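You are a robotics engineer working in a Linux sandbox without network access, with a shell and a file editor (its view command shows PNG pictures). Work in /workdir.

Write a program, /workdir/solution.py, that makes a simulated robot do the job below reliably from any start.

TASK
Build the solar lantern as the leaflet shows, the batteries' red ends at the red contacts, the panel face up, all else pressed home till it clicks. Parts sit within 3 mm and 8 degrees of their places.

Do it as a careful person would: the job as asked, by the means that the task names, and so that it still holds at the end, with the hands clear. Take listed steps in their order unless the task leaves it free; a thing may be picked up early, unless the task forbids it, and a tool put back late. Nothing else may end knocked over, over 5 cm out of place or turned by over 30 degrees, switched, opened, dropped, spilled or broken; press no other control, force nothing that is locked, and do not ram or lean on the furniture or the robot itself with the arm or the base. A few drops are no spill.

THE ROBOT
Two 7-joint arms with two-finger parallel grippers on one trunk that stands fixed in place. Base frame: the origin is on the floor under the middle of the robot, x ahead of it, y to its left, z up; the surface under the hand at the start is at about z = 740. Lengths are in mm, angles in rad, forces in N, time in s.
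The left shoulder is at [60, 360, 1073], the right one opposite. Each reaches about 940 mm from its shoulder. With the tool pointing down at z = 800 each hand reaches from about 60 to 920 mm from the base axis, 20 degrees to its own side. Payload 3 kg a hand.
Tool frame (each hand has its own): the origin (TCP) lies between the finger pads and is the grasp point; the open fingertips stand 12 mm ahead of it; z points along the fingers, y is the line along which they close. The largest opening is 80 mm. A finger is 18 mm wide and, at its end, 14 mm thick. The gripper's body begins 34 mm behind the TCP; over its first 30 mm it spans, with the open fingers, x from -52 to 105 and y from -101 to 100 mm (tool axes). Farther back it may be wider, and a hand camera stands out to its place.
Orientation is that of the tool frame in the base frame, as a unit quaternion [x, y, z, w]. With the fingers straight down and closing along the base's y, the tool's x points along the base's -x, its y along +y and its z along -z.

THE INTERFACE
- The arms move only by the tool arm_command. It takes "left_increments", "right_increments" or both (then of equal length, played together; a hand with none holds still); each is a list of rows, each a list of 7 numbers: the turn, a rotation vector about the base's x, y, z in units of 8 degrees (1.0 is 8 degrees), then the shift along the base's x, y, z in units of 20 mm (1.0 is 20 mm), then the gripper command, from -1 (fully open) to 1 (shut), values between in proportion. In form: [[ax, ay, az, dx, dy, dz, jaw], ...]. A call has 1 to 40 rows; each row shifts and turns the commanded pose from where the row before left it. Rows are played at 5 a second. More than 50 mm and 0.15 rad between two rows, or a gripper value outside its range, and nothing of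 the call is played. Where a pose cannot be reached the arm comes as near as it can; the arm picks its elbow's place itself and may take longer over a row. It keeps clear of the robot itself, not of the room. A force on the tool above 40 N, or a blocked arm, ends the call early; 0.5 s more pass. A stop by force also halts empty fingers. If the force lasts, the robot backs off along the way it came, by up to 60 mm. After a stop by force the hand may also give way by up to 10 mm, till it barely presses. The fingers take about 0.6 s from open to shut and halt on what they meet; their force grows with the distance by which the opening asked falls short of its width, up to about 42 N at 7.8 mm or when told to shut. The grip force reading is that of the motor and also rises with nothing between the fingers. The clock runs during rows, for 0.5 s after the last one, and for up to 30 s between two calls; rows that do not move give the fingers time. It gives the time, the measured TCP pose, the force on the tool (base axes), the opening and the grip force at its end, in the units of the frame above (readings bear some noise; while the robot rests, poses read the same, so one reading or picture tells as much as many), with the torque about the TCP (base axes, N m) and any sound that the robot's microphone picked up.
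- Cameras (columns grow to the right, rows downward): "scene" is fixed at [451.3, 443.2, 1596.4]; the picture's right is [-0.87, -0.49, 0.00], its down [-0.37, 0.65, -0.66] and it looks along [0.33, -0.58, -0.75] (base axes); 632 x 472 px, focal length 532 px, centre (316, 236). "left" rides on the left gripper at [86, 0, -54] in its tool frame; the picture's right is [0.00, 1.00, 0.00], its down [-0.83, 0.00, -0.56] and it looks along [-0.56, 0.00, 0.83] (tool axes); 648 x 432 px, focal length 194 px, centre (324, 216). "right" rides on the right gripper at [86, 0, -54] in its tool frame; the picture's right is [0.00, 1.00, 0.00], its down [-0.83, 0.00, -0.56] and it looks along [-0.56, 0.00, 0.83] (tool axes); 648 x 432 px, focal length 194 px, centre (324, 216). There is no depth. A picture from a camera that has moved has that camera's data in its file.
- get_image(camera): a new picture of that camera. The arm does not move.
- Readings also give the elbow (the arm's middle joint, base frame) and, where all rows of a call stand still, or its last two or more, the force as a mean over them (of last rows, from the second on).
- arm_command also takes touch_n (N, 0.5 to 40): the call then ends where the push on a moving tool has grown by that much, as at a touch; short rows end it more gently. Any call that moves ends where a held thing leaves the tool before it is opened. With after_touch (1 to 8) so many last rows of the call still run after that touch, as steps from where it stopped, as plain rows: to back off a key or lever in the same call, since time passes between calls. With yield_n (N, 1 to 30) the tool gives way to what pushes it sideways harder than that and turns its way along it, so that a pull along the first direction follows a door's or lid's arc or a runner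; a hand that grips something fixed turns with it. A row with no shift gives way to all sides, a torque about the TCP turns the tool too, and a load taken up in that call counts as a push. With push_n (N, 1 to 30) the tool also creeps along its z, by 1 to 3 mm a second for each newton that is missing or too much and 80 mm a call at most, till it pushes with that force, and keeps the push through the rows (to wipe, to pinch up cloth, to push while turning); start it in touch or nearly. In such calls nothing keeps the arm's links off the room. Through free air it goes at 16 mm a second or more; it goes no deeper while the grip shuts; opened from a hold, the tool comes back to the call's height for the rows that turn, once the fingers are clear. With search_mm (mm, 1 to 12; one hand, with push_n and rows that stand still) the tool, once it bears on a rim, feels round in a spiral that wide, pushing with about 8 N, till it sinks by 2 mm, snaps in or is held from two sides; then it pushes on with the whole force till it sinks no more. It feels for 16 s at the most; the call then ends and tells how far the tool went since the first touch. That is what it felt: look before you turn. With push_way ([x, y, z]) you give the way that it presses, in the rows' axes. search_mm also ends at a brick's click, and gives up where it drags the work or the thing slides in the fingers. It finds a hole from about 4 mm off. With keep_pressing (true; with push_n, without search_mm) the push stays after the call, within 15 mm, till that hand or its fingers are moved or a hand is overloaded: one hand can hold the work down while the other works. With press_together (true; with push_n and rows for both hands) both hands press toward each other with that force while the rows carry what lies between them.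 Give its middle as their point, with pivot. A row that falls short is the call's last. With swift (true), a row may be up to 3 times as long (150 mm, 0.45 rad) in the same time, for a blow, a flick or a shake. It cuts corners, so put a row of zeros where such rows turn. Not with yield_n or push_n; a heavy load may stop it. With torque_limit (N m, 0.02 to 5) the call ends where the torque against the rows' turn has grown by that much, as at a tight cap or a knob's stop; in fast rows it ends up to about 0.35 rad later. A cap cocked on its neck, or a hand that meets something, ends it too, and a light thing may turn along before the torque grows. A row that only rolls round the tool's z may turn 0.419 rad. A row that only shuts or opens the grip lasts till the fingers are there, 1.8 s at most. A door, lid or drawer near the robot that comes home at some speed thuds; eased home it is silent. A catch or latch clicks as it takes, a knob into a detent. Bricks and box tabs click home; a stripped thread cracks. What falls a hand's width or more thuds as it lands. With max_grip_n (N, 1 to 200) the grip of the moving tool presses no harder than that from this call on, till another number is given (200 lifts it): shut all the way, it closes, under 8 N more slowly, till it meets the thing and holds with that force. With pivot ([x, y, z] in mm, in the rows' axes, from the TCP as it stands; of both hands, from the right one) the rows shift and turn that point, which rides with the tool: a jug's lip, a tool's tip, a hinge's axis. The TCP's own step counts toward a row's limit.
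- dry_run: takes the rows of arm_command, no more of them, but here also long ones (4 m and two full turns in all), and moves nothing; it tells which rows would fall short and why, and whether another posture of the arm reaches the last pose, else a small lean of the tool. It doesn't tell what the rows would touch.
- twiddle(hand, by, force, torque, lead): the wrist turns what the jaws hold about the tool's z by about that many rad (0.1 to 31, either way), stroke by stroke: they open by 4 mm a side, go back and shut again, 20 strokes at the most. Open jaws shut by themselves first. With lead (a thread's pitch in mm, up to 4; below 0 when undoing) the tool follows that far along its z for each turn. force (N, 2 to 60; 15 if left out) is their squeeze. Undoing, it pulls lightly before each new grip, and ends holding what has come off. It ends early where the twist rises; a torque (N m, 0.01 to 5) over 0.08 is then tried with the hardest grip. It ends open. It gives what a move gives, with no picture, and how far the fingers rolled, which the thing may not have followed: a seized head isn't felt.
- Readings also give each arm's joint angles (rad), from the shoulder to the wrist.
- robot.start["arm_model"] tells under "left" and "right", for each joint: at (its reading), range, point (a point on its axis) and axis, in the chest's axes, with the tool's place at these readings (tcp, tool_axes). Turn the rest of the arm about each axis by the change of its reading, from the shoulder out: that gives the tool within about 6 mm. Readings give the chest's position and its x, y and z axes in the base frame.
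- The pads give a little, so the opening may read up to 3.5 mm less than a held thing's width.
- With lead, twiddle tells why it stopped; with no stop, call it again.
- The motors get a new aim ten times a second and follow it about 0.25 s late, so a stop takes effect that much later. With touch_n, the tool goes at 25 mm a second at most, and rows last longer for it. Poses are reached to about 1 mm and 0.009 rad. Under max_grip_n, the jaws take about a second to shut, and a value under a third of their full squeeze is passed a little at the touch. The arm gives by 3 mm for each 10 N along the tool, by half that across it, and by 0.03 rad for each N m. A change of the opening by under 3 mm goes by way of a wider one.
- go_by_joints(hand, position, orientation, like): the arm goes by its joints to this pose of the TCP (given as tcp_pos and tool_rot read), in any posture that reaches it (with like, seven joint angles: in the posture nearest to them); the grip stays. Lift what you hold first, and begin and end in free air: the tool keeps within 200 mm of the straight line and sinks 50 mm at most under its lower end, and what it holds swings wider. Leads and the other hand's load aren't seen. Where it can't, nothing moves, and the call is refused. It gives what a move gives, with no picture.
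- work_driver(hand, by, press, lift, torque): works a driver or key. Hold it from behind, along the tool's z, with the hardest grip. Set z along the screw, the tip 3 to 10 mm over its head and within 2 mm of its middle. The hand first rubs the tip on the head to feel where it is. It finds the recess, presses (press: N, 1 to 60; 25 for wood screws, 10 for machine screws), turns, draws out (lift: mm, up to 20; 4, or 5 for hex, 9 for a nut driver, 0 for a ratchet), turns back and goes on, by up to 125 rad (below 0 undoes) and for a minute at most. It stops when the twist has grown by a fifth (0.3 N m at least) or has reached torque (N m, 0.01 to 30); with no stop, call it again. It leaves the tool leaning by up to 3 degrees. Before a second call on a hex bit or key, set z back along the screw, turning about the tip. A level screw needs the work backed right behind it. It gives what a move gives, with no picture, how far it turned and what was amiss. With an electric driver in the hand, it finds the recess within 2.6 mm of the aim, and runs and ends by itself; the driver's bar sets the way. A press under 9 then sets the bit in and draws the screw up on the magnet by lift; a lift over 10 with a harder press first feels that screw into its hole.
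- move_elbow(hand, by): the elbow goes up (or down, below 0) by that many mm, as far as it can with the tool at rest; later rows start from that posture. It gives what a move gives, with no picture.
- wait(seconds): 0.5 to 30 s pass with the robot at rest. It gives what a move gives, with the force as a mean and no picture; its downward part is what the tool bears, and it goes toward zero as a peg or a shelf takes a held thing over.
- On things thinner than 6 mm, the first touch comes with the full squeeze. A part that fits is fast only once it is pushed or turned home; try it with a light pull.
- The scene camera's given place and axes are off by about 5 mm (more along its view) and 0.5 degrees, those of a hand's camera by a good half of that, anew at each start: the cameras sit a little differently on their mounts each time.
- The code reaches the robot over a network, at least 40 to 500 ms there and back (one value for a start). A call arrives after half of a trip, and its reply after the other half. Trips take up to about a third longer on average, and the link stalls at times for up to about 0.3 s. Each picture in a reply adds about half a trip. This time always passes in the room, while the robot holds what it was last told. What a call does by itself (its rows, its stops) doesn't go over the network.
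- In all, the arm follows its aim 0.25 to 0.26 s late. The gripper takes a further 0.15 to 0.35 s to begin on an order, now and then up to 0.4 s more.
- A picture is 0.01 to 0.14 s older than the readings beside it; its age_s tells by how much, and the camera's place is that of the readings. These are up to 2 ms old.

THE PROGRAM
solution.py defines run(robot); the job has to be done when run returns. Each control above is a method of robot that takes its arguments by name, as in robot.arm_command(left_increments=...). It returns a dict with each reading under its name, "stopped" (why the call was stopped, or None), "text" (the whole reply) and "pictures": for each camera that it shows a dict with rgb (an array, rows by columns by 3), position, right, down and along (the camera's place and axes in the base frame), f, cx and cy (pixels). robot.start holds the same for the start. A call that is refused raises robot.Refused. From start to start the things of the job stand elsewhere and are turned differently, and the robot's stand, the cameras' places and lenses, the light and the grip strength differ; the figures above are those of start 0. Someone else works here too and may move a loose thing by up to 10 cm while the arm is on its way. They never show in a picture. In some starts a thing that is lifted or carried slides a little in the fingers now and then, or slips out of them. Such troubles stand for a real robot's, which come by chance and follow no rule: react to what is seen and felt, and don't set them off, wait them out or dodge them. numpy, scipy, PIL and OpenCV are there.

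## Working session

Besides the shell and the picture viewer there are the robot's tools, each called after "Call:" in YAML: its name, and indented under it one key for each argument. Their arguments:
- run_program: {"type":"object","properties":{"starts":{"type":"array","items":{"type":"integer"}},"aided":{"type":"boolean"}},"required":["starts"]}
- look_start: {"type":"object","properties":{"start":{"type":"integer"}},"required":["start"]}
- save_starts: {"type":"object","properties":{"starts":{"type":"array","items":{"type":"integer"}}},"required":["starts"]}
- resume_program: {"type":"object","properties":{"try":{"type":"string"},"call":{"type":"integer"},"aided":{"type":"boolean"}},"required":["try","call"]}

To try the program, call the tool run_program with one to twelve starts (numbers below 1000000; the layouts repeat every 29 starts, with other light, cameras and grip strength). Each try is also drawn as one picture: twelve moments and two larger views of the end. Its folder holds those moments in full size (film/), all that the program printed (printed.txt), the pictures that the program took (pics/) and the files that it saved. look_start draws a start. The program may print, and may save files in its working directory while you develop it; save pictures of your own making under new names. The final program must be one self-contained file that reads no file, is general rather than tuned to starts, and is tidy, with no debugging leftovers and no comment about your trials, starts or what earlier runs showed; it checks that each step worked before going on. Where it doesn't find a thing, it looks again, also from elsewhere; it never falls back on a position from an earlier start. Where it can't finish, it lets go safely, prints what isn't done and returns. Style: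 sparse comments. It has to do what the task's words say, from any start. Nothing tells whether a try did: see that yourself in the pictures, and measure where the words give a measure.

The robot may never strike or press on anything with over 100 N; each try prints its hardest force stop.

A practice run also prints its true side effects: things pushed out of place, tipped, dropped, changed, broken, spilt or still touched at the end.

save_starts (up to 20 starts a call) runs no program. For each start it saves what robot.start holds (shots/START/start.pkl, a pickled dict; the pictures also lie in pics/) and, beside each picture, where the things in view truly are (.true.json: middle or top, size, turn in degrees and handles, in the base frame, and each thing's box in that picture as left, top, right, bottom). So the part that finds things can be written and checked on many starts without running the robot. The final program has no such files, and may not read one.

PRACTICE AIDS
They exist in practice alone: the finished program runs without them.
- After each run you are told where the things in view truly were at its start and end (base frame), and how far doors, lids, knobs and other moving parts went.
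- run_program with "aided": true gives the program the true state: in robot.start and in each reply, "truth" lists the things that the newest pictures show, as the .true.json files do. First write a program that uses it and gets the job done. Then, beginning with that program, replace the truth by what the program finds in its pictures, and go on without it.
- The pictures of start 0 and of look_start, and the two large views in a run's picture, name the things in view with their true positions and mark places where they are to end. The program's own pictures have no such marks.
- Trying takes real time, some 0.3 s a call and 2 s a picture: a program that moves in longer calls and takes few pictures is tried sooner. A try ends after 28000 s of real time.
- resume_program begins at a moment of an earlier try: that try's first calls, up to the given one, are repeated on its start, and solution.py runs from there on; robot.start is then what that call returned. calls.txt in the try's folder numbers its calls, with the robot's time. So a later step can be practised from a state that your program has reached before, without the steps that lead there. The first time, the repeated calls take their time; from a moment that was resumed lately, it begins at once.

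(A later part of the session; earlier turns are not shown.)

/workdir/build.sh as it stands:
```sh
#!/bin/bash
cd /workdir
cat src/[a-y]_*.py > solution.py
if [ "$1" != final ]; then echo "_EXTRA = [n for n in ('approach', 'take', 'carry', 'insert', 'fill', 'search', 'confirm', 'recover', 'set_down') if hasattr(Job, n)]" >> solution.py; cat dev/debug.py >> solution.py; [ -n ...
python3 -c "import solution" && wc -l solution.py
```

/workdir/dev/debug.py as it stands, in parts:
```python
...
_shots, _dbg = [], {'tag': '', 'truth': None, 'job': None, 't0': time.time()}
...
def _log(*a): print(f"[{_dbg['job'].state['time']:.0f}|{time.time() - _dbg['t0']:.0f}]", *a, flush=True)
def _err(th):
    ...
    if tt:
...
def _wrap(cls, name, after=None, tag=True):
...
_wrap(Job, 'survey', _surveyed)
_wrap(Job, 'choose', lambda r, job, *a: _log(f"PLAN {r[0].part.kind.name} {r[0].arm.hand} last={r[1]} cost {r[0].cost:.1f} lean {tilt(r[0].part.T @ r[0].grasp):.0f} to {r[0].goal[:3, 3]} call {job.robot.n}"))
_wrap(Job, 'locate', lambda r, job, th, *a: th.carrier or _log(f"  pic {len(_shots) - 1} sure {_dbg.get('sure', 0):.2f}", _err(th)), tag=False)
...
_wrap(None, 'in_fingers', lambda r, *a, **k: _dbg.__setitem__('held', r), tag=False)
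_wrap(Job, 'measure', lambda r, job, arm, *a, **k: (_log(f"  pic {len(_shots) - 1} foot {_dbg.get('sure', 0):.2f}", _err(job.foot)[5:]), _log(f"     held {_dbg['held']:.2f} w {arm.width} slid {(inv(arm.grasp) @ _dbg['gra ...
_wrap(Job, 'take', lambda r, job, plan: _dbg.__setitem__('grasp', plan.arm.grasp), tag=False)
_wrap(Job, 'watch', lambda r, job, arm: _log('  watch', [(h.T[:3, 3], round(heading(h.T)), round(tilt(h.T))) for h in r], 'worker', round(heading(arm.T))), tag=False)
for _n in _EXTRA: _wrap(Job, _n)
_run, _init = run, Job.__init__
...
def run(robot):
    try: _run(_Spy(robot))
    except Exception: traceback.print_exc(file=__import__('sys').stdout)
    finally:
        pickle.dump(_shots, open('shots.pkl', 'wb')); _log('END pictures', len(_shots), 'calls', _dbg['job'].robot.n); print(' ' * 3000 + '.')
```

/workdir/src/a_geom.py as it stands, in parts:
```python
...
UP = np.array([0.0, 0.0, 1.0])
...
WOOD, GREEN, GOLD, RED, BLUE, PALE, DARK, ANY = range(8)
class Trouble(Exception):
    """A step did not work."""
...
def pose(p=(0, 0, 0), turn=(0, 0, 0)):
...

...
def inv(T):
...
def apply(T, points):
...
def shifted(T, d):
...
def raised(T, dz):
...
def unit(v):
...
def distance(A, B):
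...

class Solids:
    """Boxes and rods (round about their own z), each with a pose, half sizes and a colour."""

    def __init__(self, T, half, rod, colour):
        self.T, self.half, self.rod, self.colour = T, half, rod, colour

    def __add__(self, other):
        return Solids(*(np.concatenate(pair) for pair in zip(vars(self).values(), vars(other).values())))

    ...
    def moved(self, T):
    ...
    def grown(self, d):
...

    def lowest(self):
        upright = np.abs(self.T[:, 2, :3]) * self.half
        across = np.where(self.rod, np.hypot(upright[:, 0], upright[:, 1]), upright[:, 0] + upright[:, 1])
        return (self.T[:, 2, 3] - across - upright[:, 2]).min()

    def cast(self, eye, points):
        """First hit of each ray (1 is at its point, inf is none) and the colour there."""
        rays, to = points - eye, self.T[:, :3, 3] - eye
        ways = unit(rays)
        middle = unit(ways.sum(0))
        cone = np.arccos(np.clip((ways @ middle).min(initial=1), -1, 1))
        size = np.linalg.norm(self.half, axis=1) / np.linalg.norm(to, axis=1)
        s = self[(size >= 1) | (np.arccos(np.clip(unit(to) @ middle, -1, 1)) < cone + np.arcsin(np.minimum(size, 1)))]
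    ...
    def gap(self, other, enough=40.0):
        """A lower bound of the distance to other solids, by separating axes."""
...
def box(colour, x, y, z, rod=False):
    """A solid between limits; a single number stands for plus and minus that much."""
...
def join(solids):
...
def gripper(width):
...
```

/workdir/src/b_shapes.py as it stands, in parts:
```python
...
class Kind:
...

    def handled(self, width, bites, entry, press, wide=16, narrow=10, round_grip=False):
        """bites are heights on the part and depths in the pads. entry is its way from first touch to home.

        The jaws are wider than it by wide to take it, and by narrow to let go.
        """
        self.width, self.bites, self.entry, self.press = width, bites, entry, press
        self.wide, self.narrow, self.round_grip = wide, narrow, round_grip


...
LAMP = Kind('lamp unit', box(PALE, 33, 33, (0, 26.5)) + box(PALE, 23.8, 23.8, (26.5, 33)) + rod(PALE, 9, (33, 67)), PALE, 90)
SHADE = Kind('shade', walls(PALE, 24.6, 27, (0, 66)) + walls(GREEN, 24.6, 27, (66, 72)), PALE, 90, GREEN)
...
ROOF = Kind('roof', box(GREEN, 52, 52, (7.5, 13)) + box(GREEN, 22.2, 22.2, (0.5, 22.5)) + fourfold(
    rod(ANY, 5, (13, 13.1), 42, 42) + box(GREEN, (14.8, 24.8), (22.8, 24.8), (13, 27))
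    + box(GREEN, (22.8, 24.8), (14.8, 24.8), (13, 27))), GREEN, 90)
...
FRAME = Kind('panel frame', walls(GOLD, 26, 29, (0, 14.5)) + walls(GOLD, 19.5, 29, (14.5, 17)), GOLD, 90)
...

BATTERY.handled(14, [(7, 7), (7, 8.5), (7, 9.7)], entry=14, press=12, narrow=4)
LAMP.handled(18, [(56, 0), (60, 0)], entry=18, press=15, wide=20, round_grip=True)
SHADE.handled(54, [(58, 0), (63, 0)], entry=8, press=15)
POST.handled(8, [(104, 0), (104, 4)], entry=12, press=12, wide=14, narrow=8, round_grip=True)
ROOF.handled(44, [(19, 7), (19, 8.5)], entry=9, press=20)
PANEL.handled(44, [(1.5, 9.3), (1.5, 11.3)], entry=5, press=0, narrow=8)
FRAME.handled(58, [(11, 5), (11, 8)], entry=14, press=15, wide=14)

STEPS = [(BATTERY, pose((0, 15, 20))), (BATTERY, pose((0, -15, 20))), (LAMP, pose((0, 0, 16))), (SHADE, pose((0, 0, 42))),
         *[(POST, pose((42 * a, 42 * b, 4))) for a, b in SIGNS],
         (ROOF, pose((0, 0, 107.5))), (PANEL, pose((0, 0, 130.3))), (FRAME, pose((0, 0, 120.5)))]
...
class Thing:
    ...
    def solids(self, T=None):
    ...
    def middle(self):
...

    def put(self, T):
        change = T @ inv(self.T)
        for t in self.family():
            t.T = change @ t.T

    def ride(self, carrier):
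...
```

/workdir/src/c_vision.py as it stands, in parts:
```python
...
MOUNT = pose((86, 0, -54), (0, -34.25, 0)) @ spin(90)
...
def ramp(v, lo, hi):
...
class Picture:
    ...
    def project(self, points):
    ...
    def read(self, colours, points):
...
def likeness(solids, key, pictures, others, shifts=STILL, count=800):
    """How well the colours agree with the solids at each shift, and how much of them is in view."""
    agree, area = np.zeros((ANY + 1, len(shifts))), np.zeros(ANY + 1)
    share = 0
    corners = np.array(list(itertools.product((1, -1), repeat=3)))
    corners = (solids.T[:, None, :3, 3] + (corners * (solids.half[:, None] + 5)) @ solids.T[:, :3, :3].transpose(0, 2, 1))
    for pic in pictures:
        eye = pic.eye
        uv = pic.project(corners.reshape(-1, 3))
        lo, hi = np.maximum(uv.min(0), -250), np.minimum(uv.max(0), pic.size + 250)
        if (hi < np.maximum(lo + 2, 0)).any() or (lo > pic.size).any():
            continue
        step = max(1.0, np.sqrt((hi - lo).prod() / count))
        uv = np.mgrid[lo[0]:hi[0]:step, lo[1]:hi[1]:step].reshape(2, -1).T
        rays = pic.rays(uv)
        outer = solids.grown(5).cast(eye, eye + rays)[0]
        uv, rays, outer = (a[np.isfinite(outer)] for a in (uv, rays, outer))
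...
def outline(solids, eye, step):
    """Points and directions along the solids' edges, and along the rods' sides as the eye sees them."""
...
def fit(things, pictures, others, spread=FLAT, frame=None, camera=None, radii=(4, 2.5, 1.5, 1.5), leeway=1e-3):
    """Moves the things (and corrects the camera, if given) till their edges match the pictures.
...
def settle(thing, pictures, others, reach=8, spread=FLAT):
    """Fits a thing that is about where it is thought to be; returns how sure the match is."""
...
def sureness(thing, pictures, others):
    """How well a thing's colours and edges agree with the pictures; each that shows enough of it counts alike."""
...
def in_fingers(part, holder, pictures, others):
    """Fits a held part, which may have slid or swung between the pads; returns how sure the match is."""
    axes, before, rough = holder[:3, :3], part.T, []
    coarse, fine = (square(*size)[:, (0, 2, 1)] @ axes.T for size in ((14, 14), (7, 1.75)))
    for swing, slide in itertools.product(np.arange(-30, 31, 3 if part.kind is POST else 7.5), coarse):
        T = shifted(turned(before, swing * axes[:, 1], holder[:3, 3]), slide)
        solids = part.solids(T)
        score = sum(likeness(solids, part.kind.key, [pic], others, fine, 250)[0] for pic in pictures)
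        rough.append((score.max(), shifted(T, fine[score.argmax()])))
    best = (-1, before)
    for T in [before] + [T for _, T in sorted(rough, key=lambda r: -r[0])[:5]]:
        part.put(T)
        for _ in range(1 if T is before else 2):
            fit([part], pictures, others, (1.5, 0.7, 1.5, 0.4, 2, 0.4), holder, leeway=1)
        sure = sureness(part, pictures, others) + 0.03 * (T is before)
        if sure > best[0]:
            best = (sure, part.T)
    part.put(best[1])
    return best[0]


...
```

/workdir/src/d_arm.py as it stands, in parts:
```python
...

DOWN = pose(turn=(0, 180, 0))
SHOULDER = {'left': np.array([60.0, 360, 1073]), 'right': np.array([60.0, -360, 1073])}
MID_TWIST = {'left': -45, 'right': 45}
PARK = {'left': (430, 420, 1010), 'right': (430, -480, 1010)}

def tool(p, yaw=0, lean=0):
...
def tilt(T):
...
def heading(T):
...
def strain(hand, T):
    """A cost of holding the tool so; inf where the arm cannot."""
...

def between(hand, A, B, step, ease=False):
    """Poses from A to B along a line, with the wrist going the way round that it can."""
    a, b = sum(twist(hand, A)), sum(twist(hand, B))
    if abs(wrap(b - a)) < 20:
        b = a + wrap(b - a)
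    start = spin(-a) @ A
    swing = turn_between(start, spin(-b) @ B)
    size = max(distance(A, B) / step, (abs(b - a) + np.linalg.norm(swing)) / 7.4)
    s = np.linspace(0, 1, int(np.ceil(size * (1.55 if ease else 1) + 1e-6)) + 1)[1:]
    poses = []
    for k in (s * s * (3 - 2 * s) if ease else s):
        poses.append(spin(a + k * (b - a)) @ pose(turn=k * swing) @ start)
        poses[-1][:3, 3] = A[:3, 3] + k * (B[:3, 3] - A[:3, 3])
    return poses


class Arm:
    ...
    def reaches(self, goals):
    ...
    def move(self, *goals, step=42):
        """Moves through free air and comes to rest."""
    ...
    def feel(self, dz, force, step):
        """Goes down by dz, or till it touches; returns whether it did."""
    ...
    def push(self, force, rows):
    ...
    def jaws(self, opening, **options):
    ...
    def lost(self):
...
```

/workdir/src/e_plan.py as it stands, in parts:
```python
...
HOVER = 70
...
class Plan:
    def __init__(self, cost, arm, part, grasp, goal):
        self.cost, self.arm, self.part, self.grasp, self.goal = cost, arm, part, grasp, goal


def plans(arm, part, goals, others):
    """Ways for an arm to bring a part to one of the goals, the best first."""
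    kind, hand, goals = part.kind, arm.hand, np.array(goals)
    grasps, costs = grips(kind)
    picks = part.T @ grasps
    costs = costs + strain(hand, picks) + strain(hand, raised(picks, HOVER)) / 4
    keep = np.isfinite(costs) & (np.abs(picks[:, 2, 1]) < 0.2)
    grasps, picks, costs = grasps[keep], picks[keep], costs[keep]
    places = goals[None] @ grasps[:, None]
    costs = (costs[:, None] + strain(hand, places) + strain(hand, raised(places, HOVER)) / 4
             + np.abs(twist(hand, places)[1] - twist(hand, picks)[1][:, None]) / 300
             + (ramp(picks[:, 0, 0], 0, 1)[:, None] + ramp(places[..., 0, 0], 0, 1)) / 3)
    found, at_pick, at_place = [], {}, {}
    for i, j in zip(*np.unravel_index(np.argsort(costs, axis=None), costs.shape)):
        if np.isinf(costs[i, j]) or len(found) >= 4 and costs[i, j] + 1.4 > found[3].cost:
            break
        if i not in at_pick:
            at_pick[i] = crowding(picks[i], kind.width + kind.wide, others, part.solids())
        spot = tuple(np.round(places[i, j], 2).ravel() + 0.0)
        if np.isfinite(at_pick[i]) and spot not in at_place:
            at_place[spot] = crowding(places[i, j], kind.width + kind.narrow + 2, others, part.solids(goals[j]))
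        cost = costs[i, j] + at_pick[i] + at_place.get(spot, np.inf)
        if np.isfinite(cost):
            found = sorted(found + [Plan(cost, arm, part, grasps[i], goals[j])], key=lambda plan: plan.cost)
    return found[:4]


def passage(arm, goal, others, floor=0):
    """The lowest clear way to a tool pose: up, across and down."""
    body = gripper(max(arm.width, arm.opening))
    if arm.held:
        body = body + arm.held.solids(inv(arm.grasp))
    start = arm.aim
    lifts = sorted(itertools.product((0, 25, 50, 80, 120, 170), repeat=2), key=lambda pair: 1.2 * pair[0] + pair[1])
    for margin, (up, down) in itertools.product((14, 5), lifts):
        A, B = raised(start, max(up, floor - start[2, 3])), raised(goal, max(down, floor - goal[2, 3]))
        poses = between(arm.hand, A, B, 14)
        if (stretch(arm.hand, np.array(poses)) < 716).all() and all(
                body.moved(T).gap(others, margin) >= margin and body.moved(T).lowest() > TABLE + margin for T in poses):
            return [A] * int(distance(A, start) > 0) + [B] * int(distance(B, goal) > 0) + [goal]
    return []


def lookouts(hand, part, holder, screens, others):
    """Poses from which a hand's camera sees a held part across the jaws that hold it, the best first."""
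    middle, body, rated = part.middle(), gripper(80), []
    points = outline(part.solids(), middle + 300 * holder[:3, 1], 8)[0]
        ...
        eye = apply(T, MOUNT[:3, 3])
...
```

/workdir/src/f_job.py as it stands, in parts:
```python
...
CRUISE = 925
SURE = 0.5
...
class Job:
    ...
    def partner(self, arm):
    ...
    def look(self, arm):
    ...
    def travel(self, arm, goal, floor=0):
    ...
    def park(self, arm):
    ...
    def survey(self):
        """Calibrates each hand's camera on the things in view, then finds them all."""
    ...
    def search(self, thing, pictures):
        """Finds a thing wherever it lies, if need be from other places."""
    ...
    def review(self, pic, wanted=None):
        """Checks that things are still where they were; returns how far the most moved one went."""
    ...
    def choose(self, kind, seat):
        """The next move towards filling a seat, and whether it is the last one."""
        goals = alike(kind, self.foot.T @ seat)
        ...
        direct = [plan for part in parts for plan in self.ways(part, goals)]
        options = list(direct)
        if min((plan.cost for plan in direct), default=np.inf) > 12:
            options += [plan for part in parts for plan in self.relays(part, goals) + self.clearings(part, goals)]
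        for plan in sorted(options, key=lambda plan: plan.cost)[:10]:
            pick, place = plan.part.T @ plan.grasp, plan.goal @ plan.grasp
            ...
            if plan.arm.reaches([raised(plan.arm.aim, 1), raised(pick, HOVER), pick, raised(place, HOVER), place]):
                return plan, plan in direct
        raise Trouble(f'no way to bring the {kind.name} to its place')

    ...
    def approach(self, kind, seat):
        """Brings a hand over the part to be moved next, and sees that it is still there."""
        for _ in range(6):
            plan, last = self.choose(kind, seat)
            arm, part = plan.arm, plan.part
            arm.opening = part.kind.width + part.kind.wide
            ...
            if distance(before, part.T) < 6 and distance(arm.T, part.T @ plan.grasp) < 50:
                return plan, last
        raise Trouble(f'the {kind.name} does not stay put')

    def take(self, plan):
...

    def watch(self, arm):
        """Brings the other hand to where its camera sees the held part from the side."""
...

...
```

```bash
cd /workdir; python3 - <<'E'
p='src/c_vision.py'; s=open(p).read()
s=s.replace("+ 0.03 * (T is before)","+ 0.04 * (T is before)")
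open(p,'w').write(s)

p='src/a_geom.py'; s=open(p).read()
s=s.replace('''    def lowest(self):
        upright = np.abs(self.T[:, 2, :3]) * self.half
        across = np.where(self.rod, np.hypot(upright[:, 0], upright[:, 1]), upright[:, 0] + upright[:, 1])
        return (self.T[:, 2, 3] - across - upright[:, 2]).min()
''','''    def lowest(self):
        upright = np.abs(self.T[:, 2, :3]) * self.half
        across = np.where(self.rod, np.hypot(upright[:, 0], upright[:, 1]), upright[:, 0] + upright[:, 1])
        return (self.T[:, 2, 3] - across - upright[:, 2]).min()

    def highest(self):
        return -self.moved(DOWN).lowest()

    def corners(self):
        signs = np.array(list(itertools.product((1, -1), repeat=3)))
        return (self.T[:, None, :3, 3] + (signs * self.half[:, None]) @ self.T[:, :3, :3].transpose(0, 2, 1)).reshape(-1, 3)
''')
s=s.replace('''class Solids:''','''DOWN = pose(turn=(0, 180, 0))


class Solids:''')
open(p,'w').write(s)
p='src/d_arm.py'; s=open(p).read()
s=s.replace("DOWN = pose(turn=(0, 180, 0))\n","")
open(p,'w').write(s)
p='src/c_vision.py'; s=open(p).read()
a=s.index("    corners = np.array(list(itertools"); b=s.index("    for pic in pictures:\n        eye = pic.eye\n        uv = pic.project(corners")
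s=s[:a]+s[b:]
s=s.replace("uv = pic.project(corners.reshape(-1, 3))","uv = pic.project(solids.grown(5).corners())")
open(p,'w').write(s)

p='src/b_shapes.py'; s=open(p).read()
s=s.replace("wide=16, narrow=10, round_grip=False):","wide=16, narrow=10, round_grip=False, thumb=(0, 0)):")
s=s.replace('''        The jaws are wider than it by wide to take it, and by narrow to let go.
''','''        The jaws are wider than it by wide to take it, and by narrow to let go.
        thumb is the opening, and the place along its x, for pressing on it with the fingertips.
''')
s=s.replace("self.wide, self.narrow, self.round_grip = wide, narrow, round_grip","self.wide, self.narrow, self.round_grip, self.thumb = wide, narrow, round_grip, thumb")
s=s.replace("entry=14, press=12, narrow=4)","entry=14, press=12, narrow=4, thumb=(0, -7))")
s=s.replace("entry=8, press=15)","entry=8, press=15, thumb=(40, 0))")
s=s.replace("entry=14, press=15, wide=14)","entry=15, press=15, wide=14, thumb=(38, 0))")
s=s.replace("[(104, 0), (104, 4)], entry=12, press=12","[(98, 0), (104, 0), (104, 4)], entry=12, press=10")
s=s.replace('''    def put(self, T):''','''    def misfit(self, T):
        """How far its farthest corner is from where it would be in the pose T."""
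        corners = self.kind.solids.corners()
        return np.linalg.norm(apply(self.T, corners) - apply(T, corners), axis=1).max()

    def put(self, T):''')
open(p,'w').write(s)

p='src/e_plan.py'; s=open(p).read()
s=s.replace('''        self.cost, self.arm, self.part, self.grasp, self.goal = cost, arm, part, grasp, goal
''','''        self.cost, self.arm, self.part, self.grasp, self.goal = cost, arm, part, grasp, goal
        self.seat = None


def hover(goal, others):
    """How high over its goal a part is clear of all that stands round it."""
    near = others[np.linalg.norm(others.T[:, :2, 3] - goal[:2, 3], axis=1) < 130]
    return max(50, near.highest() + 24 - goal[2, 3]) if len(near.T) else 50
''')
s=s.replace("strain(hand, raised(places, HOVER)) / 4","strain(hand, raised(places, max(HOVER, hover(goals[0], others)))) / 4")
s=s.replace("itertools.product((14, 5), lifts)","itertools.product((22, 12, 4), lifts)")
a=s.index("def lookouts(")
s=s[:a]+'''def lookouts(hand, part, holder, drop, screens, others):
    """Poses from which a hand's camera sees a held part from the side, now and lower by drop; the best first."""
    low, body, rated = part.middle() - drop * UP, gripper(80), []
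    points = outline(part.solids(), part.middle() + 300 * holder[:3, 1], 8)[0]
    grip = gripper(part.kind.width).moved(holder)
    for yaw, away, height, lean in itertools.product(range(-120, 121, 15), (160, 200, 250, 310), (865, 900, 945), (20, 40)):
        T = tool(apply(pose((*low[:2], height), yaw * UP), (-away, 0, 0)), yaw, lean)
        eye = apply(T, MOUNT[:3, 3])
        view = unit(low - eye)
        cost = (strain(hand, T) / 6 + np.linalg.norm(low - eye) / 100 + 4 * (1 - abs(view @ holder[:3, 1]))
                + ramp(view[2], -0.15, 0))
        if np.isfinite(cost) and unit(part.middle() - eye) @ T[:3, 2] > 0.45 and body.moved(T).gap(others, 20) >= 20:
            hidden = [((screens + grip.moved(down)).cast(eye, apply(down, points))[0] < 0.99).mean()
                      for down in (np.eye(4), pose(-drop * UP))]
            rated.append((cost + 3 * sum(hidden), len(rated), T))
    spread = []
    for _, _, T in sorted(rated):
        if all(distance(T, other) > 55 for other in spread):
            spread.append(T)
    return spread
'''
open(p,'w').write(s)

p='src/f_job.py'; s=open(p).read()
s=s.replace('''        """The next move towards filling a seat, and whether it is the last one."""''','''        """The next move towards filling a seat."""''')
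s=s.replace('''        options = list(direct)
''','''        options = list(direct)
        for plan in direct:
            plan.seat = inv(self.foot.T) @ plan.goal
''')
s=s.replace("                return plan, plan in direct\n","                return plan\n")
s=s.replace("            plan, last = self.choose(kind, seat)\n","            plan = self.choose(kind, seat)\n").replace("                return plan, last\n","                return plan\n")
a=s.index('    def watch(self')
s=s[:a]+'''    def target(self, plan):
        return plan.goal if plan.seat is None else self.foot.T @ plan.seat

    def carry(self, plan):
        """Takes the held part to well over its goal, and sees that nothing there has moved."""
        arm, part = plan.arm, plan.part
        for _ in range(4):
            goal = self.target(plan)
            self.travel(arm, raised(goal, hover(goal, self.others(part))) @ arm.grasp)
            if self.review(self.look(arm), None if plan.seat is None else self.foot) < 8:
                return
        raise Trouble('things do not stay put')

    def watch(self, plan):
        """Brings the other hand to where its camera sees the held part from the side; returns the arms that see it."""
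        arm, part, helper = plan.arm, plan.part, self.partner(plan.arm)
        drop = part.T[2, 3] - self.target(plan)[2, 3] - part.kind.entry
        hands = join(arm.solids().moved(pose(-dz * UP)).grown(15) for dz in (0, drop / 2, drop + 15))
        others = self.others() + hands + forearm(arm.T, np.array(self.state[arm.hand + '_elbow']))
        helper.opening = 80
        for T in lookouts(helper.hand, part, arm.T, drop, self.others(part), others)[:12]:
            way = passage(helper, T, others)
            if way and helper.reaches(way):
                helper.move(*way)
                return [arm, helper]
        return [arm]

    def view_lantern(self, arms):
        """Pictures of the lantern, each camera tied to it so that its errors drop out."""
        foot, before = self.foot, self.foot.T
        pictures = [self.look(arm) for arm in arms]
        if settle(foot, pictures, self.others(foot)) < SURE:
            foot.put(before)
            raise Trouble('the lantern is not where it was')
        for pic in pictures:
            T = foot.T
            fit([foot], [pic], self.others(foot), (1, 1, 0.5, 0.01, 0.01, 0.3), radii=(2, 1.5))
            pic.given = T @ inv(foot.T) @ pic.given
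            foot.put(T)
        return pictures

    def measure(self, plan, arms):
        """Sees how the part sits in the fingers."""
        arm, part = plan.arm, plan.part
        pictures = [self.look(a) for a in arms] if plan.seat is None else self.view_lantern(arms)
        if in_fingers(part, arm.T, pictures, self.others(part)) < SURE:
            raise Trouble(f'cannot see the {part.kind.name} in the fingers')
        arm.grasp = inv(part.T) @ arm.T

    def insert(self, plan, arms):
        """Brings the held part into its seat and presses on it."""
        arm, part, kind = plan.arm, plan.part, plan.part.kind
        for nudge in (0, 0, 1.5, -1.5):
            arm.move(raised(self.target(plan), kind.entry + 9) @ arm.grasp, step=18)
            self.measure(plan, arms)
            start = raised(self.target(plan), kind.entry + 4) @ arm.grasp
            arm.move(shifted(start, nudge * start[:3, 0] * (1, 1, 0)), step=3)
            arm.clicked = False
            arm.feel(kind.entry + 10, 3, 1.4)
            if kind.press:
                arm.push(kind.press, 8)
                if not arm.clicked and part.T[2, 3] - self.target(plan)[2, 3] < kind.entry - 3:
                    arm.push(kind.press + 8, 10)
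                arm.push(1, 7)
            if arm.clicked or part.T[2, 3] - self.target(plan)[2, 3] < kind.entry / 2:
                return
            arm.move(raised(arm.aim, 10), step=5)
        raise Trouble(f'the {kind.name} does not go in')

    def let_go(self, arm):
        part, arm.held = arm.held, None
        arm.jaws(min(80, part.kind.width + part.kind.narrow))
        arm.move(raised(arm.aim, HOVER), step=16)

    def thumb(self, plan):
        """Presses on a part with the fingertips."""
        arm, part = plan.arm, plan.part
        opening, along = part.kind.thumb
        top = np.r_[apply(part.T, (along, 0, 0))[:2], part.solids().highest()]
        T = arm.aim @ pose((0, 0, 12))
        arm.jaws(opening)
        arm.move(shifted(arm.aim, top + 10 * UP - T[:3, 3]), step=16)
        arm.feel(20, 3, 1.4)
        arm.push(part.kind.press + 8, 12)
        arm.push(1, 7)
        arm.move(raised(arm.aim, HOVER), step=16)

    def confirm(self, plan, arms):
        """Whether the part that was let go is seen in its seat."""
        part = plan.part
        pictures = self.view_lantern(arms)
        part.put(self.target(plan))
        fit([part], pictures, self.others(part), (2, 2, 2, 3, 3, 3), radii=(5, 3, 2, 1.5), leeway=1)
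        return sureness(part, pictures, self.others(part)) > SURE and part.misfit(self.target(plan)) < 3

    def deliver(self, plan):
        """Takes the held part to its goal; returns whether that filled a seat."""
        arm, part = plan.arm, plan.part
        self.carry(plan)
        arms = self.watch(plan)
        self.measure(plan, arms)
        if plan.seat is None:
            arm.move(raised(plan.goal, 8) @ arm.grasp, step=12)
            arm.feel(14, 2.5, 1.2)
            part.put(plan.goal)
            self.let_go(arm)
            return False
        self.insert(plan, arms)
        self.let_go(arm)
        seated = self.confirm(plan, arms)
        if part.kind.press and not arm.clicked:
            self.thumb(plan)
            seated = self.confirm(plan, arms)
        if not seated and not arm.clicked:
            raise Trouble(f'the {part.kind.name} is not in its seat')
        part.put(self.target(plan))
        part.ride(self.foot)
        return True

    def recover(self, plan):
        """Gets the hand clear after a mishap, and finds what it has dropped."""
        arm, part = plan.arm, plan.part
        dropped = arm.held and arm.lost()
        if dropped:
            arm.held = None
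        if not arm.held:
            arm.jaws(max(arm.width, part.kind.width + part.kind.narrow))
        arm.move(raised(arm.aim, max(20, CRUISE - arm.aim[2, 3])), step=16)
        if dropped:
            arm.jaws(80)
            self.search(part, [self.look(arm)])

    def fill(self, kind, seat):
        plan = None
        for _ in range(8):
            try:
                if not (plan and plan.arm.held):
                    plan = self.approach(kind, seat)
                    self.take(plan)
                if self.deliver(plan):
                    return
            except Trouble as trouble:
                print(f'{trouble}; trying again')
                if plan:
                    self.recover(plan)
        raise Trouble(f'the {kind.name} is not in place')


def run(robot):
    job = Job(robot)
    job.survey()
    for kind, seat in STEPS:
        job.fill(kind, seat)
    for arm in job.arms:
        job.park(arm)
'''
open(p,'w').write(s)

p='src/d_arm.py'; s=open(p).read()
s=s.replace('''def between(hand''','''def forearm(T, elbow):
    """Roughly the room that an arm takes between its wrist and its elbow."""
    wrist = apply(T, (0, 0, -207))
    return join(box(PALE, 55, 55, 55).moved(pose(wrist + k * (elbow - wrist))) for k in (0, 0.2, 0.4, 0.6))


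def between(hand''')
open(p,'w').write(s)

p='dev/debug.py'; s=open(p).read()
s=s.replace("last={r[1]} ","last={r.seat is not None} ").replace("r[0].","r.")
s=s.replace("_wrap(Job, 'measure', lambda r, job, arm, *a, **k: (","_wrap(Job, 'measure', lambda r, job, plan, *a, **k: (arm := plan.arm, ")
s=s.replace("""lambda r, job, arm: _log('  watch', [(h.T[:3, 3], round(heading(h.T)), round(tilt(h.T))) for h in r], 'worker', round(heading(arm.T)))""","""lambda r, job, plan: _log('  watch', [(h.T[:3, 3], round(heading(h.T)), round(tilt(h.T))) for h in r[1:]], 'worker', round(heading(plan.arm.T)))""")
s=s.replace("for _n in _EXTRA","""_wrap(None, 'sureness', lambda r, *a, **k: _dbg.__setitem__('ness', r), tag=False)
_wrap(Job, 'confirm', lambda r, job, plan, arms: _log(f"  CONFIRM {r} clicked {plan.arm.clicked} sure {_dbg['ness']:.2f} misfit {plan.part.misfit(job.target(plan)):.1f}", _err(plan.part)), tag=False)
for _n in _EXTRA""")
s=s.replace("print(' ' * 3000 + '.')","print('\\n' * 1600 + '.')")
open(p,'w').write(s)
s=open('build.sh').read().replace("'insert', 'fill',","'insert', 'fill', 'deliver', 'thumb',"); open('build.sh','w').write(s)
E
cat > dev/x_pull.py <<'E'


_ins = Job.insert
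def _ins2(job, plan, arms):
    _ins(job, plan, arms)
    arm = plan.arm
    if plan.part.kind in (SHADE, ROOF, LAMP, FRAME):
        T = arm.aim
        arm.move(raised(T, 6), step=1.5); job.look(arms[-1])
        _log('PULL', plan.part.kind.name, job.robot.wait(seconds=1)[arm.hand + '_wrist_force'], [(t['name'][-5:], t['centre'][2]) for t in _dbg['truth'] if abs(t['centre'][0] - job.foot.T[0, 3]) + abs(t['centre'][1] - job.foot.T[1, 3]) < 100])
        arm.feel(8, 3, 1); arm.push(10, 5); arm.push(1, 5)
Job.insert = _ins2
E
./build.sh dev/x_pull.py; grep -n -B1 -A3 -i "pop" runs/012_start18/calls.txt | head -12 | cut -c1-300
```

```text
1338 solution.py
```

```bash
cd /workdir; sed -i "s/print('\\\\n' \* 1600 + '.')/print(' ' * 3000 + '.')/" dev/debug.py; tail -2 dev/debug.py | cut -c1-200; ./build.sh dev/x_pull.py
```

```text
    finally:
        pickle.dump(_shots, open('shots.pkl', 'wb')); _log('END pictures', len(_shots), 'calls', _dbg['job'].robot.n); print(' ' * 3000 + '.')
1338 solution.py
```

Call:
run_program:
  starts: [1,2,4,6,7,8,9,10]
  aided: true

```text
start 1: the program ran to its end; ended at 147 s after 72 calls; force stops 0; side effects: none; picture: runs/013_start1/film.png
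truly, at the start (base frame, mm): lantern foot middle [794.0, -117.0, 756.0], turned -101.0 degrees; lantern solar panel middle [688.0, 58.0, 756.0], turned -84.0 degrees; red-ended battery middle [677.0, 162.0, 753.0], turned 6.0 degrees; red-ended battery middle [682.0, 117.0, 753.0], turned 6.0 degrees; lamp unit middle [859.0, 42.0, 774.0], turned -83.0 degrees; opal shade middle [824.0, 155.0, 776.0], turned -124.0 degrees; corner post middle [815.0, -256.0, 804.0], turned -61.0 degrees; corner post middle [834.0, -291.0, 804.0], turned -61.0 degrees; corner post middle [853.0, -326.0, 804.0], turned -61.0 degrees; corner post middle [873.0, -362.0, 804.0], turned -61.0 degrees; lantern roof middle [609.0, -261.0, 754.0], turned -79.0 degrees; panel frame middle [702.0, -420.0, 748.0], turned -69.0 degrees; parts rest middle [684.0, 102.0, 747.0], turned -84.0 degrees; post holder middle [844.0, -309.0, 752.0], turned -61.0 degrees
truly, at the end (base frame, mm): lantern foot middle [794.0, -117.0, 756.0], turned -101.0 degrees; lantern solar panel middle [688.0, 58.0, 756.0], turned -84.0 degrees; red-ended battery middle [809.0, -120.0, 767.0], turned -101.0 degrees; red-ended battery middle [682.0, 116.0, 753.0], turned 6.0 degrees; lamp unit middle [859.0, 42.0, 774.0], turned -83.0 degrees; opal shade middle [824.0, 155.0, 776.0], turned -124.0 degrees; corner post middle [815.0, -256.0, 804.0], turned -61.0 degrees; corner post middle [834.0, -291.0, 804.0], turned -61.0 degrees; corner post middle [853.0, -326.0, 804.0], turned -61.0 degrees; corner post middle [873.0, -362.0, 804.0], turned -61.0 degrees; lantern roof middle [609.0, -261.0, 754.0], turned -79.0 degrees; panel frame middle [702.0, -420.0, 748.0], turned -69.0 degrees; post holder middle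 [844.0, -309.0, 752.0], turned -61.0 degrees; leaflet middle [1052.0, -105.0, 873.0], turned -99.0 degrees; parts rest middle [684.0, 101.0, 747.0], turned -84.0 degrees
                                                                                                                                                                                                                                                                                                                                                                                                                                                                                                                                                                                                                                                                                                                                                                                                                                                                                                                                                                                                                                                                                                                                                                                                                                                                                                                                                                                                                                                                                                                                                                                                                                                                                                                                                                                                                                                                                                                                                                                                                                                                                                                                                                                                                                                                                                                     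                                                                                                                                                                                                                                                                             .

start 2: the program ran to its end; ended at 113 s after 51 calls; force stops 0; side effects: none; picture: runs/013_start2/film.png
truly, at the start (base frame, mm): lantern foot middle [707.0, -108.0, 756.0], turned -88.0 degrees; lantern solar panel middle [680.0, 71.0, 756.0], turned -80.0 degrees; red-ended battery middle [662.0, 173.0, 753.0], turned 10.0 degrees; red-ended battery middle [670.0, 129.0, 753.0], turned 10.0 degrees; lamp unit middle [788.0, 29.0, 774.0], turned -92.0 degrees; opal shade middle [803.0, 216.0, 776.0], turned -101.0 degrees; corner post middle [801.0, -242.0, 804.0], turned -74.0 degrees; corner post middle [812.0, -280.0, 804.0], turned -74.0 degrees; corner post middle [823.0, -319.0, 804.0], turned -74.0 degrees; corner post middle [834.0, -357.0, 804.0], turned -74.0 degrees; lantern roof middle [630.0, -264.0, 754.0], turned -66.0 degrees; panel frame middle [683.0, -420.0, 748.0], turned -80.0 degrees; parts rest middle [672.0, 114.0, 747.0], turned -80.0 degrees; post holder middle [818.0, -300.0, 752.0], turned -74.0 degrees
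truly, at the end (base frame, mm): lantern foot middle [706.0, -107.0, 756.0], turned -88.0 degrees; lantern solar panel middle [680.0, 71.0, 756.0], turned -80.0 degrees; red-ended battery middle [662.0, 173.0, 753.0], turned 10.0 degrees; red-ended battery middle [721.0, -107.0, 767.0], turned -88.0 degrees; lamp unit middle [788.0, 29.0, 774.0], turned -92.0 degrees; opal shade middle [803.0, 216.0, 776.0], turned -101.0 degrees; corner post middle [801.0, -242.0, 804.0], turned -74.0 degrees; corner post middle [812.0, -280.0, 804.0], turned -74.0 degrees; corner post middle [823.0, -319.0, 804.0], turned -74.0 degrees; corner post middle [834.0, -357.0, 804.0], turned -74.0 degrees; lantern roof middle [630.0, -264.0, 754.0], turned -66.0 degrees; panel frame middle [683.0, -420.0, 748.0], turned -80.0 degrees; post holder middle [818.0, -300.0, 752.0], turned -74.0 degrees; parts rest middle [672.0, 114.0, 747.0], turned -80.0 degrees; leaflet middle [1052.0, -130.0, 873.0], turned -102.0 degrees
                                                                                                                                                                                                                                                                                                                                                                                                                                                                                                                                                                                                                                                                                                                                                                                                                                                                                                                                                                                                                                                                                                                                                                                                                                                                                                                                                                                                                                     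                                                                                                                                                                                                                                                                                                                                                                                                                                                                                                                                                                                                                                                                                                                                                                                                                                                                                                                                                                                                                                                                                                                                                             .

start 4: the program ran to its end; ended at 117 s after 53 calls; force stops 0; side effects: none; picture: runs/013_start4/film.png
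truly, at the start (base frame, mm): lantern foot middle [753.0, -47.0, 756.0], turned -93.0 degrees; lantern solar panel middle [628.0, -35.0, 756.0], turned -89.0 degrees; red-ended battery middle [626.0, 69.0, 753.0], turned 1.0 degrees; red-ended battery middle [626.0, 24.0, 753.0], turned 1.0 degrees; lamp unit middle [893.0, 60.0, 774.0], turned -58.0 degrees; opal shade middle [900.0, 178.0, 776.0], turned -57.0 degrees; corner post middle [830.0, -261.0, 804.0], turned -88.0 degrees; corner post middle [832.0, -301.0, 804.0], turned -88.0 degrees; corner post middle [833.0, -341.0, 804.0], turned -88.0 degrees; corner post middle [834.0, -381.0, 804.0], turned -88.0 degrees; lantern roof middle [698.0, -250.0, 754.0], turned -87.0 degrees; panel frame middle [748.0, -419.0, 748.0], turned -120.0 degrees; parts rest middle [627.0, 9.0, 747.0], turned -89.0 degrees
truly, at the end (base frame, mm): lantern foot middle [752.0, -48.0, 756.0], turned -93.0 degrees; lantern solar panel middle [628.0, -35.0, 756.0], turned -89.0 degrees; red-ended battery middle [767.0, -48.0, 767.0], turned -93.0 degrees; red-ended battery middle [626.0, 24.0, 753.0], turned 1.0 degrees; lamp unit middle [893.0, 60.0, 774.0], turned -58.0 degrees; opal shade middle [900.0, 178.0, 776.0], turned -57.0 degrees; corner post middle [830.0, -261.0, 804.0], turned -88.0 degrees; corner post middle [832.0, -301.0, 804.0], turned -88.0 degrees; corner post middle [833.0, -341.0, 804.0], turned -88.0 degrees; corner post middle [834.0, -381.0, 804.0], turned -88.0 degrees; lantern roof middle [698.0, -250.0, 754.0], turned -87.0 degrees; panel frame middle [748.0, -419.0, 748.0], turned -120.0 degrees; parts rest middle [627.0, 9.0, 747.0], turned -89.0 degrees; post holder middle [832.0, -321.0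, 752.0], turned -88.0 degrees; leaflet middle [1080.0, -137.0, 873.0], turned -89.0 degrees
                                                                                                                                                                                                                                                                                                                                                                                                                                                                                                                                                                                                                                                                                                                                                                                                                                                                                                                                                                                                                                                                                                                                                                                                                                                                                                                                                                                                                                                                                                                                                                                                                                                                                                                                                                                                                                                                                                                                                                                                                                                                                                                                                                                                                                                                                                                                                                                                   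                                                                                                                                                                                               .

start 6: the program ran to its end; ended at 92 s after 49 calls; force stops 0; side effects: none; picture: runs/013_start6/film.png
truly, at the start (base frame, mm): lantern foot middle [787.0, -71.0, 756.0], turned -91.0 degrees; lantern solar panel middle [623.0, 55.0, 756.0], turned -102.0 degrees; red-ended battery middle [645.0, 156.0, 753.0], turned -12.0 degrees; red-ended battery middle [635.0, 112.0, 753.0], turned -12.0 degrees; lamp unit middle [750.0, 73.0, 774.0], turned -83.0 degrees; opal shade middle [798.0, 176.0, 776.0], turned -96.0 degrees; corner post middle [848.0, -291.0, 804.0], turned -105.0 degrees; corner post middle [838.0, -329.0, 804.0], turned -105.0 degrees; corner post middle [828.0, -368.0, 804.0], turned -105.0 degrees; corner post middle [818.0, -407.0, 804.0], turned -105.0 degrees; lantern roof middle [645.0, -140.0, 754.0], turned -80.0 degrees; panel frame middle [737.0, -386.0, 748.0], turned -103.0 degrees; parts rest middle [632.0, 98.0, 747.0], turned -102.0 degrees; leaflet middle [1006.0, 24.0, 873.0], turned -106.0 degrees
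truly, at the end (base frame, mm): lantern foot middle [786.0, -71.0, 756.0], turned -91.0 degrees; lantern solar panel middle [623.0, 55.0, 756.0], turned -102.0 degrees; red-ended battery middle [802.0, -71.0, 767.0], turned -92.0 degrees; red-ended battery middle [635.0, 112.0, 753.0], turned -12.0 degrees; lamp unit middle [750.0, 73.0, 774.0], turned -83.0 degrees; opal shade middle [798.0, 176.0, 776.0], turned -96.0 degrees; corner post middle [848.0, -291.0, 804.0], turned -105.0 degrees; corner post middle [838.0, -329.0, 804.0], turned -105.0 degrees; corner post middle [828.0, -368.0, 804.0], turned -105.0 degrees; corner post middle [818.0, -407.0, 804.0], turned -105.0 degrees; lantern roof middle [645.0, -140.0, 754.0], turned -80.0 degrees; panel frame middle [737.0, -386.0, 748.0], turned -103.0 degrees; leaflet middle [1006.0, 24.0, 873.0], turned -106.0 degrees; parts rest middle [632.0, 98.0, 747.0], turned -102.0 degrees; post holder middle [833.0, -349.0, 752.0], turned -105.0 degrees
                                                                                                                                                                                                                                                                                                                                                                                                                                                                                                                                                                                                                                                                                                                                                                                                                                                                                                                                                                                                                                                                                                                                                                                                                                                                                                                                                                                                                                  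                                                                                                                                                                                                                                                                                                                                                                                                                                                                                                                                                                                                                                                                                                                                                                                                                                                                                                                                                                                                                                                                                                                                                                .

start 7: the program ran to its end; ended at 98 s after 50 calls; force stops 0; side effects: none; picture: runs/013_start7/film.png
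truly, at the start (base frame, mm): lantern foot middle [773.0, -116.0, 756.0], turned -92.0 degrees; lantern solar panel middle [690.0, 116.0, 756.0], turned -85.0 degrees; red-ended battery middle [681.0, 220.0, 753.0], turned 5.0 degrees; red-ended battery middle [685.0, 175.0, 753.0], turned 5.0 degrees; lamp unit middle [810.0, 71.0, 774.0], turned -115.0 degrees; opal shade middle [810.0, 172.0, 776.0], turned -119.0 degrees; corner post middle [830.0, -288.0, 804.0], turned -91.0 degrees; corner post middle [829.0, -328.0, 804.0], turned -91.0 degrees; corner post middle [828.0, -367.0, 804.0], turned -91.0 degrees; corner post middle [827.0, -407.0, 804.0], turned -91.0 degrees; lantern roof middle [723.0, -261.0, 754.0], turned -79.0 degrees; panel frame middle [578.0, -386.0, 748.0], turned -89.0 degrees; parts rest middle [686.0, 160.0, 747.0], turned -85.0 degrees; post holder middle [828.0, -347.0, 752.0], turned -91.0 degrees
truly, at the end (base frame, mm): lantern foot middle [773.0, -116.0, 756.0], turned -91.0 degrees; lantern solar panel middle [690.0, 116.0, 756.0], turned -85.0 degrees; red-ended battery middle [681.0, 220.0, 753.0], turned 5.0 degrees; red-ended battery middle [788.0, -116.0, 767.0], turned -92.0 degrees; lamp unit middle [810.0, 71.0, 774.0], turned -115.0 degrees; opal shade middle [810.0, 172.0, 776.0], turned -119.0 degrees; corner post middle [830.0, -288.0, 804.0], turned -91.0 degrees; corner post middle [829.0, -328.0, 804.0], turned -91.0 degrees; corner post middle [828.0, -367.0, 804.0], turned -91.0 degrees; corner post middle [827.0, -407.0, 804.0], turned -91.0 degrees; lantern roof middle [723.0, -261.0, 754.0], turned -79.0 degrees; panel frame middle [578.0, -386.0, 748.0], turned -89.0 degrees; leaflet middle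 [1028.0, -200.0, 873.0], turned -72.0 degrees; post holder middle [828.0, -347.0, 752.0], turned -91.0 degrees; parts rest middle [686.0, 160.0, 747.0], turned -85.0 degrees
                                                                                                                                                                                                                                                                                                                                                                                                                                                                                                                                                                                                                                                                                                                                                                                                                                                                                                                                                                                                                                                                                                                                                                                                                                                                                                                                                                                                                                                                                                                                                                                                                                                                                                                                                                                                                                                                                                                                                                                                                                                                                                                                                                                                                                                                                                                 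                                                                                                                                                                                                                                                                                 .

start 8: the program ran to its end; ended at 90 s after 49 calls; force stops 0; side effects: none; picture: runs/013_start8/film.png
truly, at the start (base frame, mm): lantern foot middle [719.0, -120.0, 756.0], turned -94.0 degrees; lantern solar panel middle [620.0, 110.0, 756.0], turned -110.0 degrees; red-ended battery middle [656.0, 208.0, 753.0], turned -20.0 degrees; red-ended battery middle [641.0, 165.0, 753.0], turned -20.0 degrees; lamp unit middle [781.0, 50.0, 774.0], turned -82.0 degrees; opal shade middle [801.0, 193.0, 776.0], turned -95.0 degrees; corner post middle [832.0, -286.0, 804.0], turned -65.0 degrees; corner post middle [848.0, -322.0, 804.0], turned -65.0 degrees; corner post middle [865.0, -359.0, 804.0], turned -65.0 degrees; corner post middle [882.0, -395.0, 804.0], turned -65.0 degrees; lantern roof middle [720.0, -294.0, 754.0], turned -95.0 degrees; panel frame middle [593.0, -331.0, 748.0], turned -67.0 degrees; parts rest middle [635.0, 151.0, 747.0], turned -110.0 degrees
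truly, at the end (base frame, mm): lantern foot middle [719.0, -120.0, 756.0], turned -94.0 degrees; lantern solar panel middle [620.0, 110.0, 756.0], turned -110.0 degrees; red-ended battery middle [656.0, 208.0, 753.0], turned -20.0 degrees; red-ended battery middle [734.0, -121.0, 767.0], turned -94.0 degrees; lamp unit middle [781.0, 50.0, 774.0], turned -82.0 degrees; opal shade middle [801.0, 193.0, 776.0], turned -95.0 degrees; corner post middle [832.0, -286.0, 804.0], turned -65.0 degrees; corner post middle [848.0, -322.0, 804.0], turned -65.0 degrees; corner post middle [865.0, -359.0, 804.0], turned -65.0 degrees; corner post middle [882.0, -395.0, 804.0], turned -65.0 degrees; lantern roof middle [720.0, -294.0, 754.0], turned -95.0 degrees; panel frame middle [593.0, -331.0, 748.0], turned -67.0 degrees; post holder middle [857.0, -341.0, 752.0], turned -65.0 degrees; parts rest middle [636.0, 152.0, 747.0], turned -110.0 degrees; leaflet middle [1051.0, -2.0, 873.0], turned -78.0 degrees
                                                                                                                                                                                                                                                                                                                                                                                                                                                                                                                                                                                                                                                                                                                                                                                                                                                                                                                                                                                                                                                                                                                                                                                                                                                                                                                                                                                                                                     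                                                                                                                                                                                                                                                                                                                                                                                                                                                                                                                                                                                                                                                                                                                                                                                                                                                                                                                                                                                                                                                                                                                                                             .

start 9: the program ran to its end; ended at 104 s after 50 calls; force stops 0; side effects: none; picture: runs/013_start9/film.png
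truly, at the start (base frame, mm): lantern foot middle [705.0, -74.0, 756.0], turned -106.0 degrees; lantern solar panel middle [647.0, 105.0, 756.0], turned -76.0 degrees; red-ended battery middle [621.0, 206.0, 753.0], turned 14.0 degrees; red-ended battery middle [633.0, 162.0, 753.0], turned 14.0 degrees; lamp unit middle [844.0, -30.0, 774.0], turned -109.0 degrees; opal shade middle [754.0, 193.0, 776.0], turned -105.0 degrees; corner post middle [803.0, -299.0, 804.0], turned -71.0 degrees; corner post middle [816.0, -337.0, 804.0], turned -71.0 degrees; corner post middle [829.0, -375.0, 804.0], turned -71.0 degrees; corner post middle [842.0, -413.0, 804.0], turned -71.0 degrees; lantern roof middle [673.0, -259.0, 754.0], turned -98.0 degrees; panel frame middle [715.0, -397.0, 748.0], turned -89.0 degrees; parts rest middle [636.0, 148.0, 747.0], turned -76.0 degrees
truly, at the end (base frame, mm): lantern foot middle [704.0, -74.0, 756.0], turned -106.0 degrees; lantern solar panel middle [647.0, 105.0, 756.0], turned -76.0 degrees; red-ended battery middle [621.0, 206.0, 753.0], turned 14.0 degrees; red-ended battery middle [719.0, -78.0, 767.0], turned -106.0 degrees; lamp unit middle [844.0, -30.0, 774.0], turned -109.0 degrees; opal shade middle [754.0, 193.0, 776.0], turned -105.0 degrees; corner post middle [803.0, -299.0, 804.0], turned -71.0 degrees; corner post middle [816.0, -337.0, 804.0], turned -71.0 degrees; corner post middle [829.0, -375.0, 804.0], turned -71.0 degrees; corner post middle [842.0, -413.0, 804.0], turned -71.0 degrees; lantern roof middle [673.0, -259.0, 754.0], turned -98.0 degrees; panel frame middle [715.0, -397.0, 748.0], turned -89.0 degrees; parts rest middle [636.0, 148.0, 747.0], turned -76.0 degrees; post holder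 middle [822.0, -356.0, 752.0], turned -71.0 degrees; leaflet middle [1058.0, 28.0, 873.0], turned -75.0 degrees
                                                                                                                                                                                                                                                                                                                                                                                                                                                                                                                                                                                                                                                                                                                                                                                                                                                                                                                                                                                                                                                                                                                                                                                                                                                                                                                                                                                                                                                                                                                                                                                                                                                                                                                                                                                                                                                                                                                                                                                                                                                                                                                                                                                                                                                                                                                                                                               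                                                                                                                                                                                                                   .

start 10: the program ran to its end; ended at 95 s after 52 calls; force stops 0; side effects: none; picture: runs/013_start10/film.png
truly, at the start (base frame, mm): lantern foot middle [739.0, -69.0, 756.0], turned -94.0 degrees; lantern solar panel middle [679.0, 89.0, 756.0], turned -83.0 degrees; red-ended battery middle [667.0, 192.0, 753.0], turned 7.0 degrees; red-ended battery middle [672.0, 148.0, 753.0], turned 7.0 degrees; lamp unit middle [863.0, 83.0, 774.0], turned -87.0 degrees; opal shade middle [813.0, 224.0, 776.0], turned -75.0 degrees; corner post middle [788.0, -249.0, 804.0], turned -94.0 degrees; corner post middle [785.0, -289.0, 804.0], turned -94.0 degrees; corner post middle [782.0, -329.0, 804.0], turned -94.0 degrees; corner post middle [779.0, -369.0, 804.0], turned -94.0 degrees; lantern roof middle [606.0, -183.0, 754.0], turned -84.0 degrees; panel frame middle [598.0, -358.0, 748.0], turned -93.0 degrees; parts rest middle [674.0, 133.0, 747.0], turned -83.0 degrees; post holder middle [783.0, -309.0, 752.0], turned -94.0 degrees
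truly, at the end (base frame, mm): lantern foot middle [739.0, -69.0, 756.0], turned -94.0 degrees; lantern solar panel middle [680.0, 87.0, 756.0], turned -83.0 degrees; red-ended battery middle [667.0, 190.0, 753.0], turned 7.0 degrees; red-ended battery middle [754.0, -70.0, 767.0], turned -94.0 degrees; lamp unit middle [863.0, 83.0, 774.0], turned -87.0 degrees; opal shade middle [813.0, 224.0, 776.0], turned -75.0 degrees; corner post middle [788.0, -249.0, 804.0], turned -94.0 degrees; corner post middle [785.0, -289.0, 804.0], turned -94.0 degrees; corner post middle [782.0, -329.0, 804.0], turned -94.0 degrees; corner post middle [779.0, -369.0, 804.0], turned -94.0 degrees; lantern roof middle [606.0, -183.0, 754.0], turned -84.0 degrees; panel frame middle [598.0, -358.0, 748.0], turned -93.0 degrees; parts rest middle [674.0, 131.0, 747.0], turned -83.0 degrees; post holder middle [783.0, -309.0, 752.0], turned -94.0 degrees; leaflet middle [1017.0, -206.0, 873.0], turned -107.0 degrees
                                                                                                                                                                                                                                                                                                                                                                                                                                                                                                                                                                                                                                                                                                                                                                                                                                                                                                                                                                                                                                                                                                                                                                                                                                                                                                                                                                                                                                         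                                                                                                                                                                                                                                                                                                                                                                                                                                                                                                                                                                                                                                                                                                                                                                                                                                                                                                                                                                                                                                                                                                                                                         .
```

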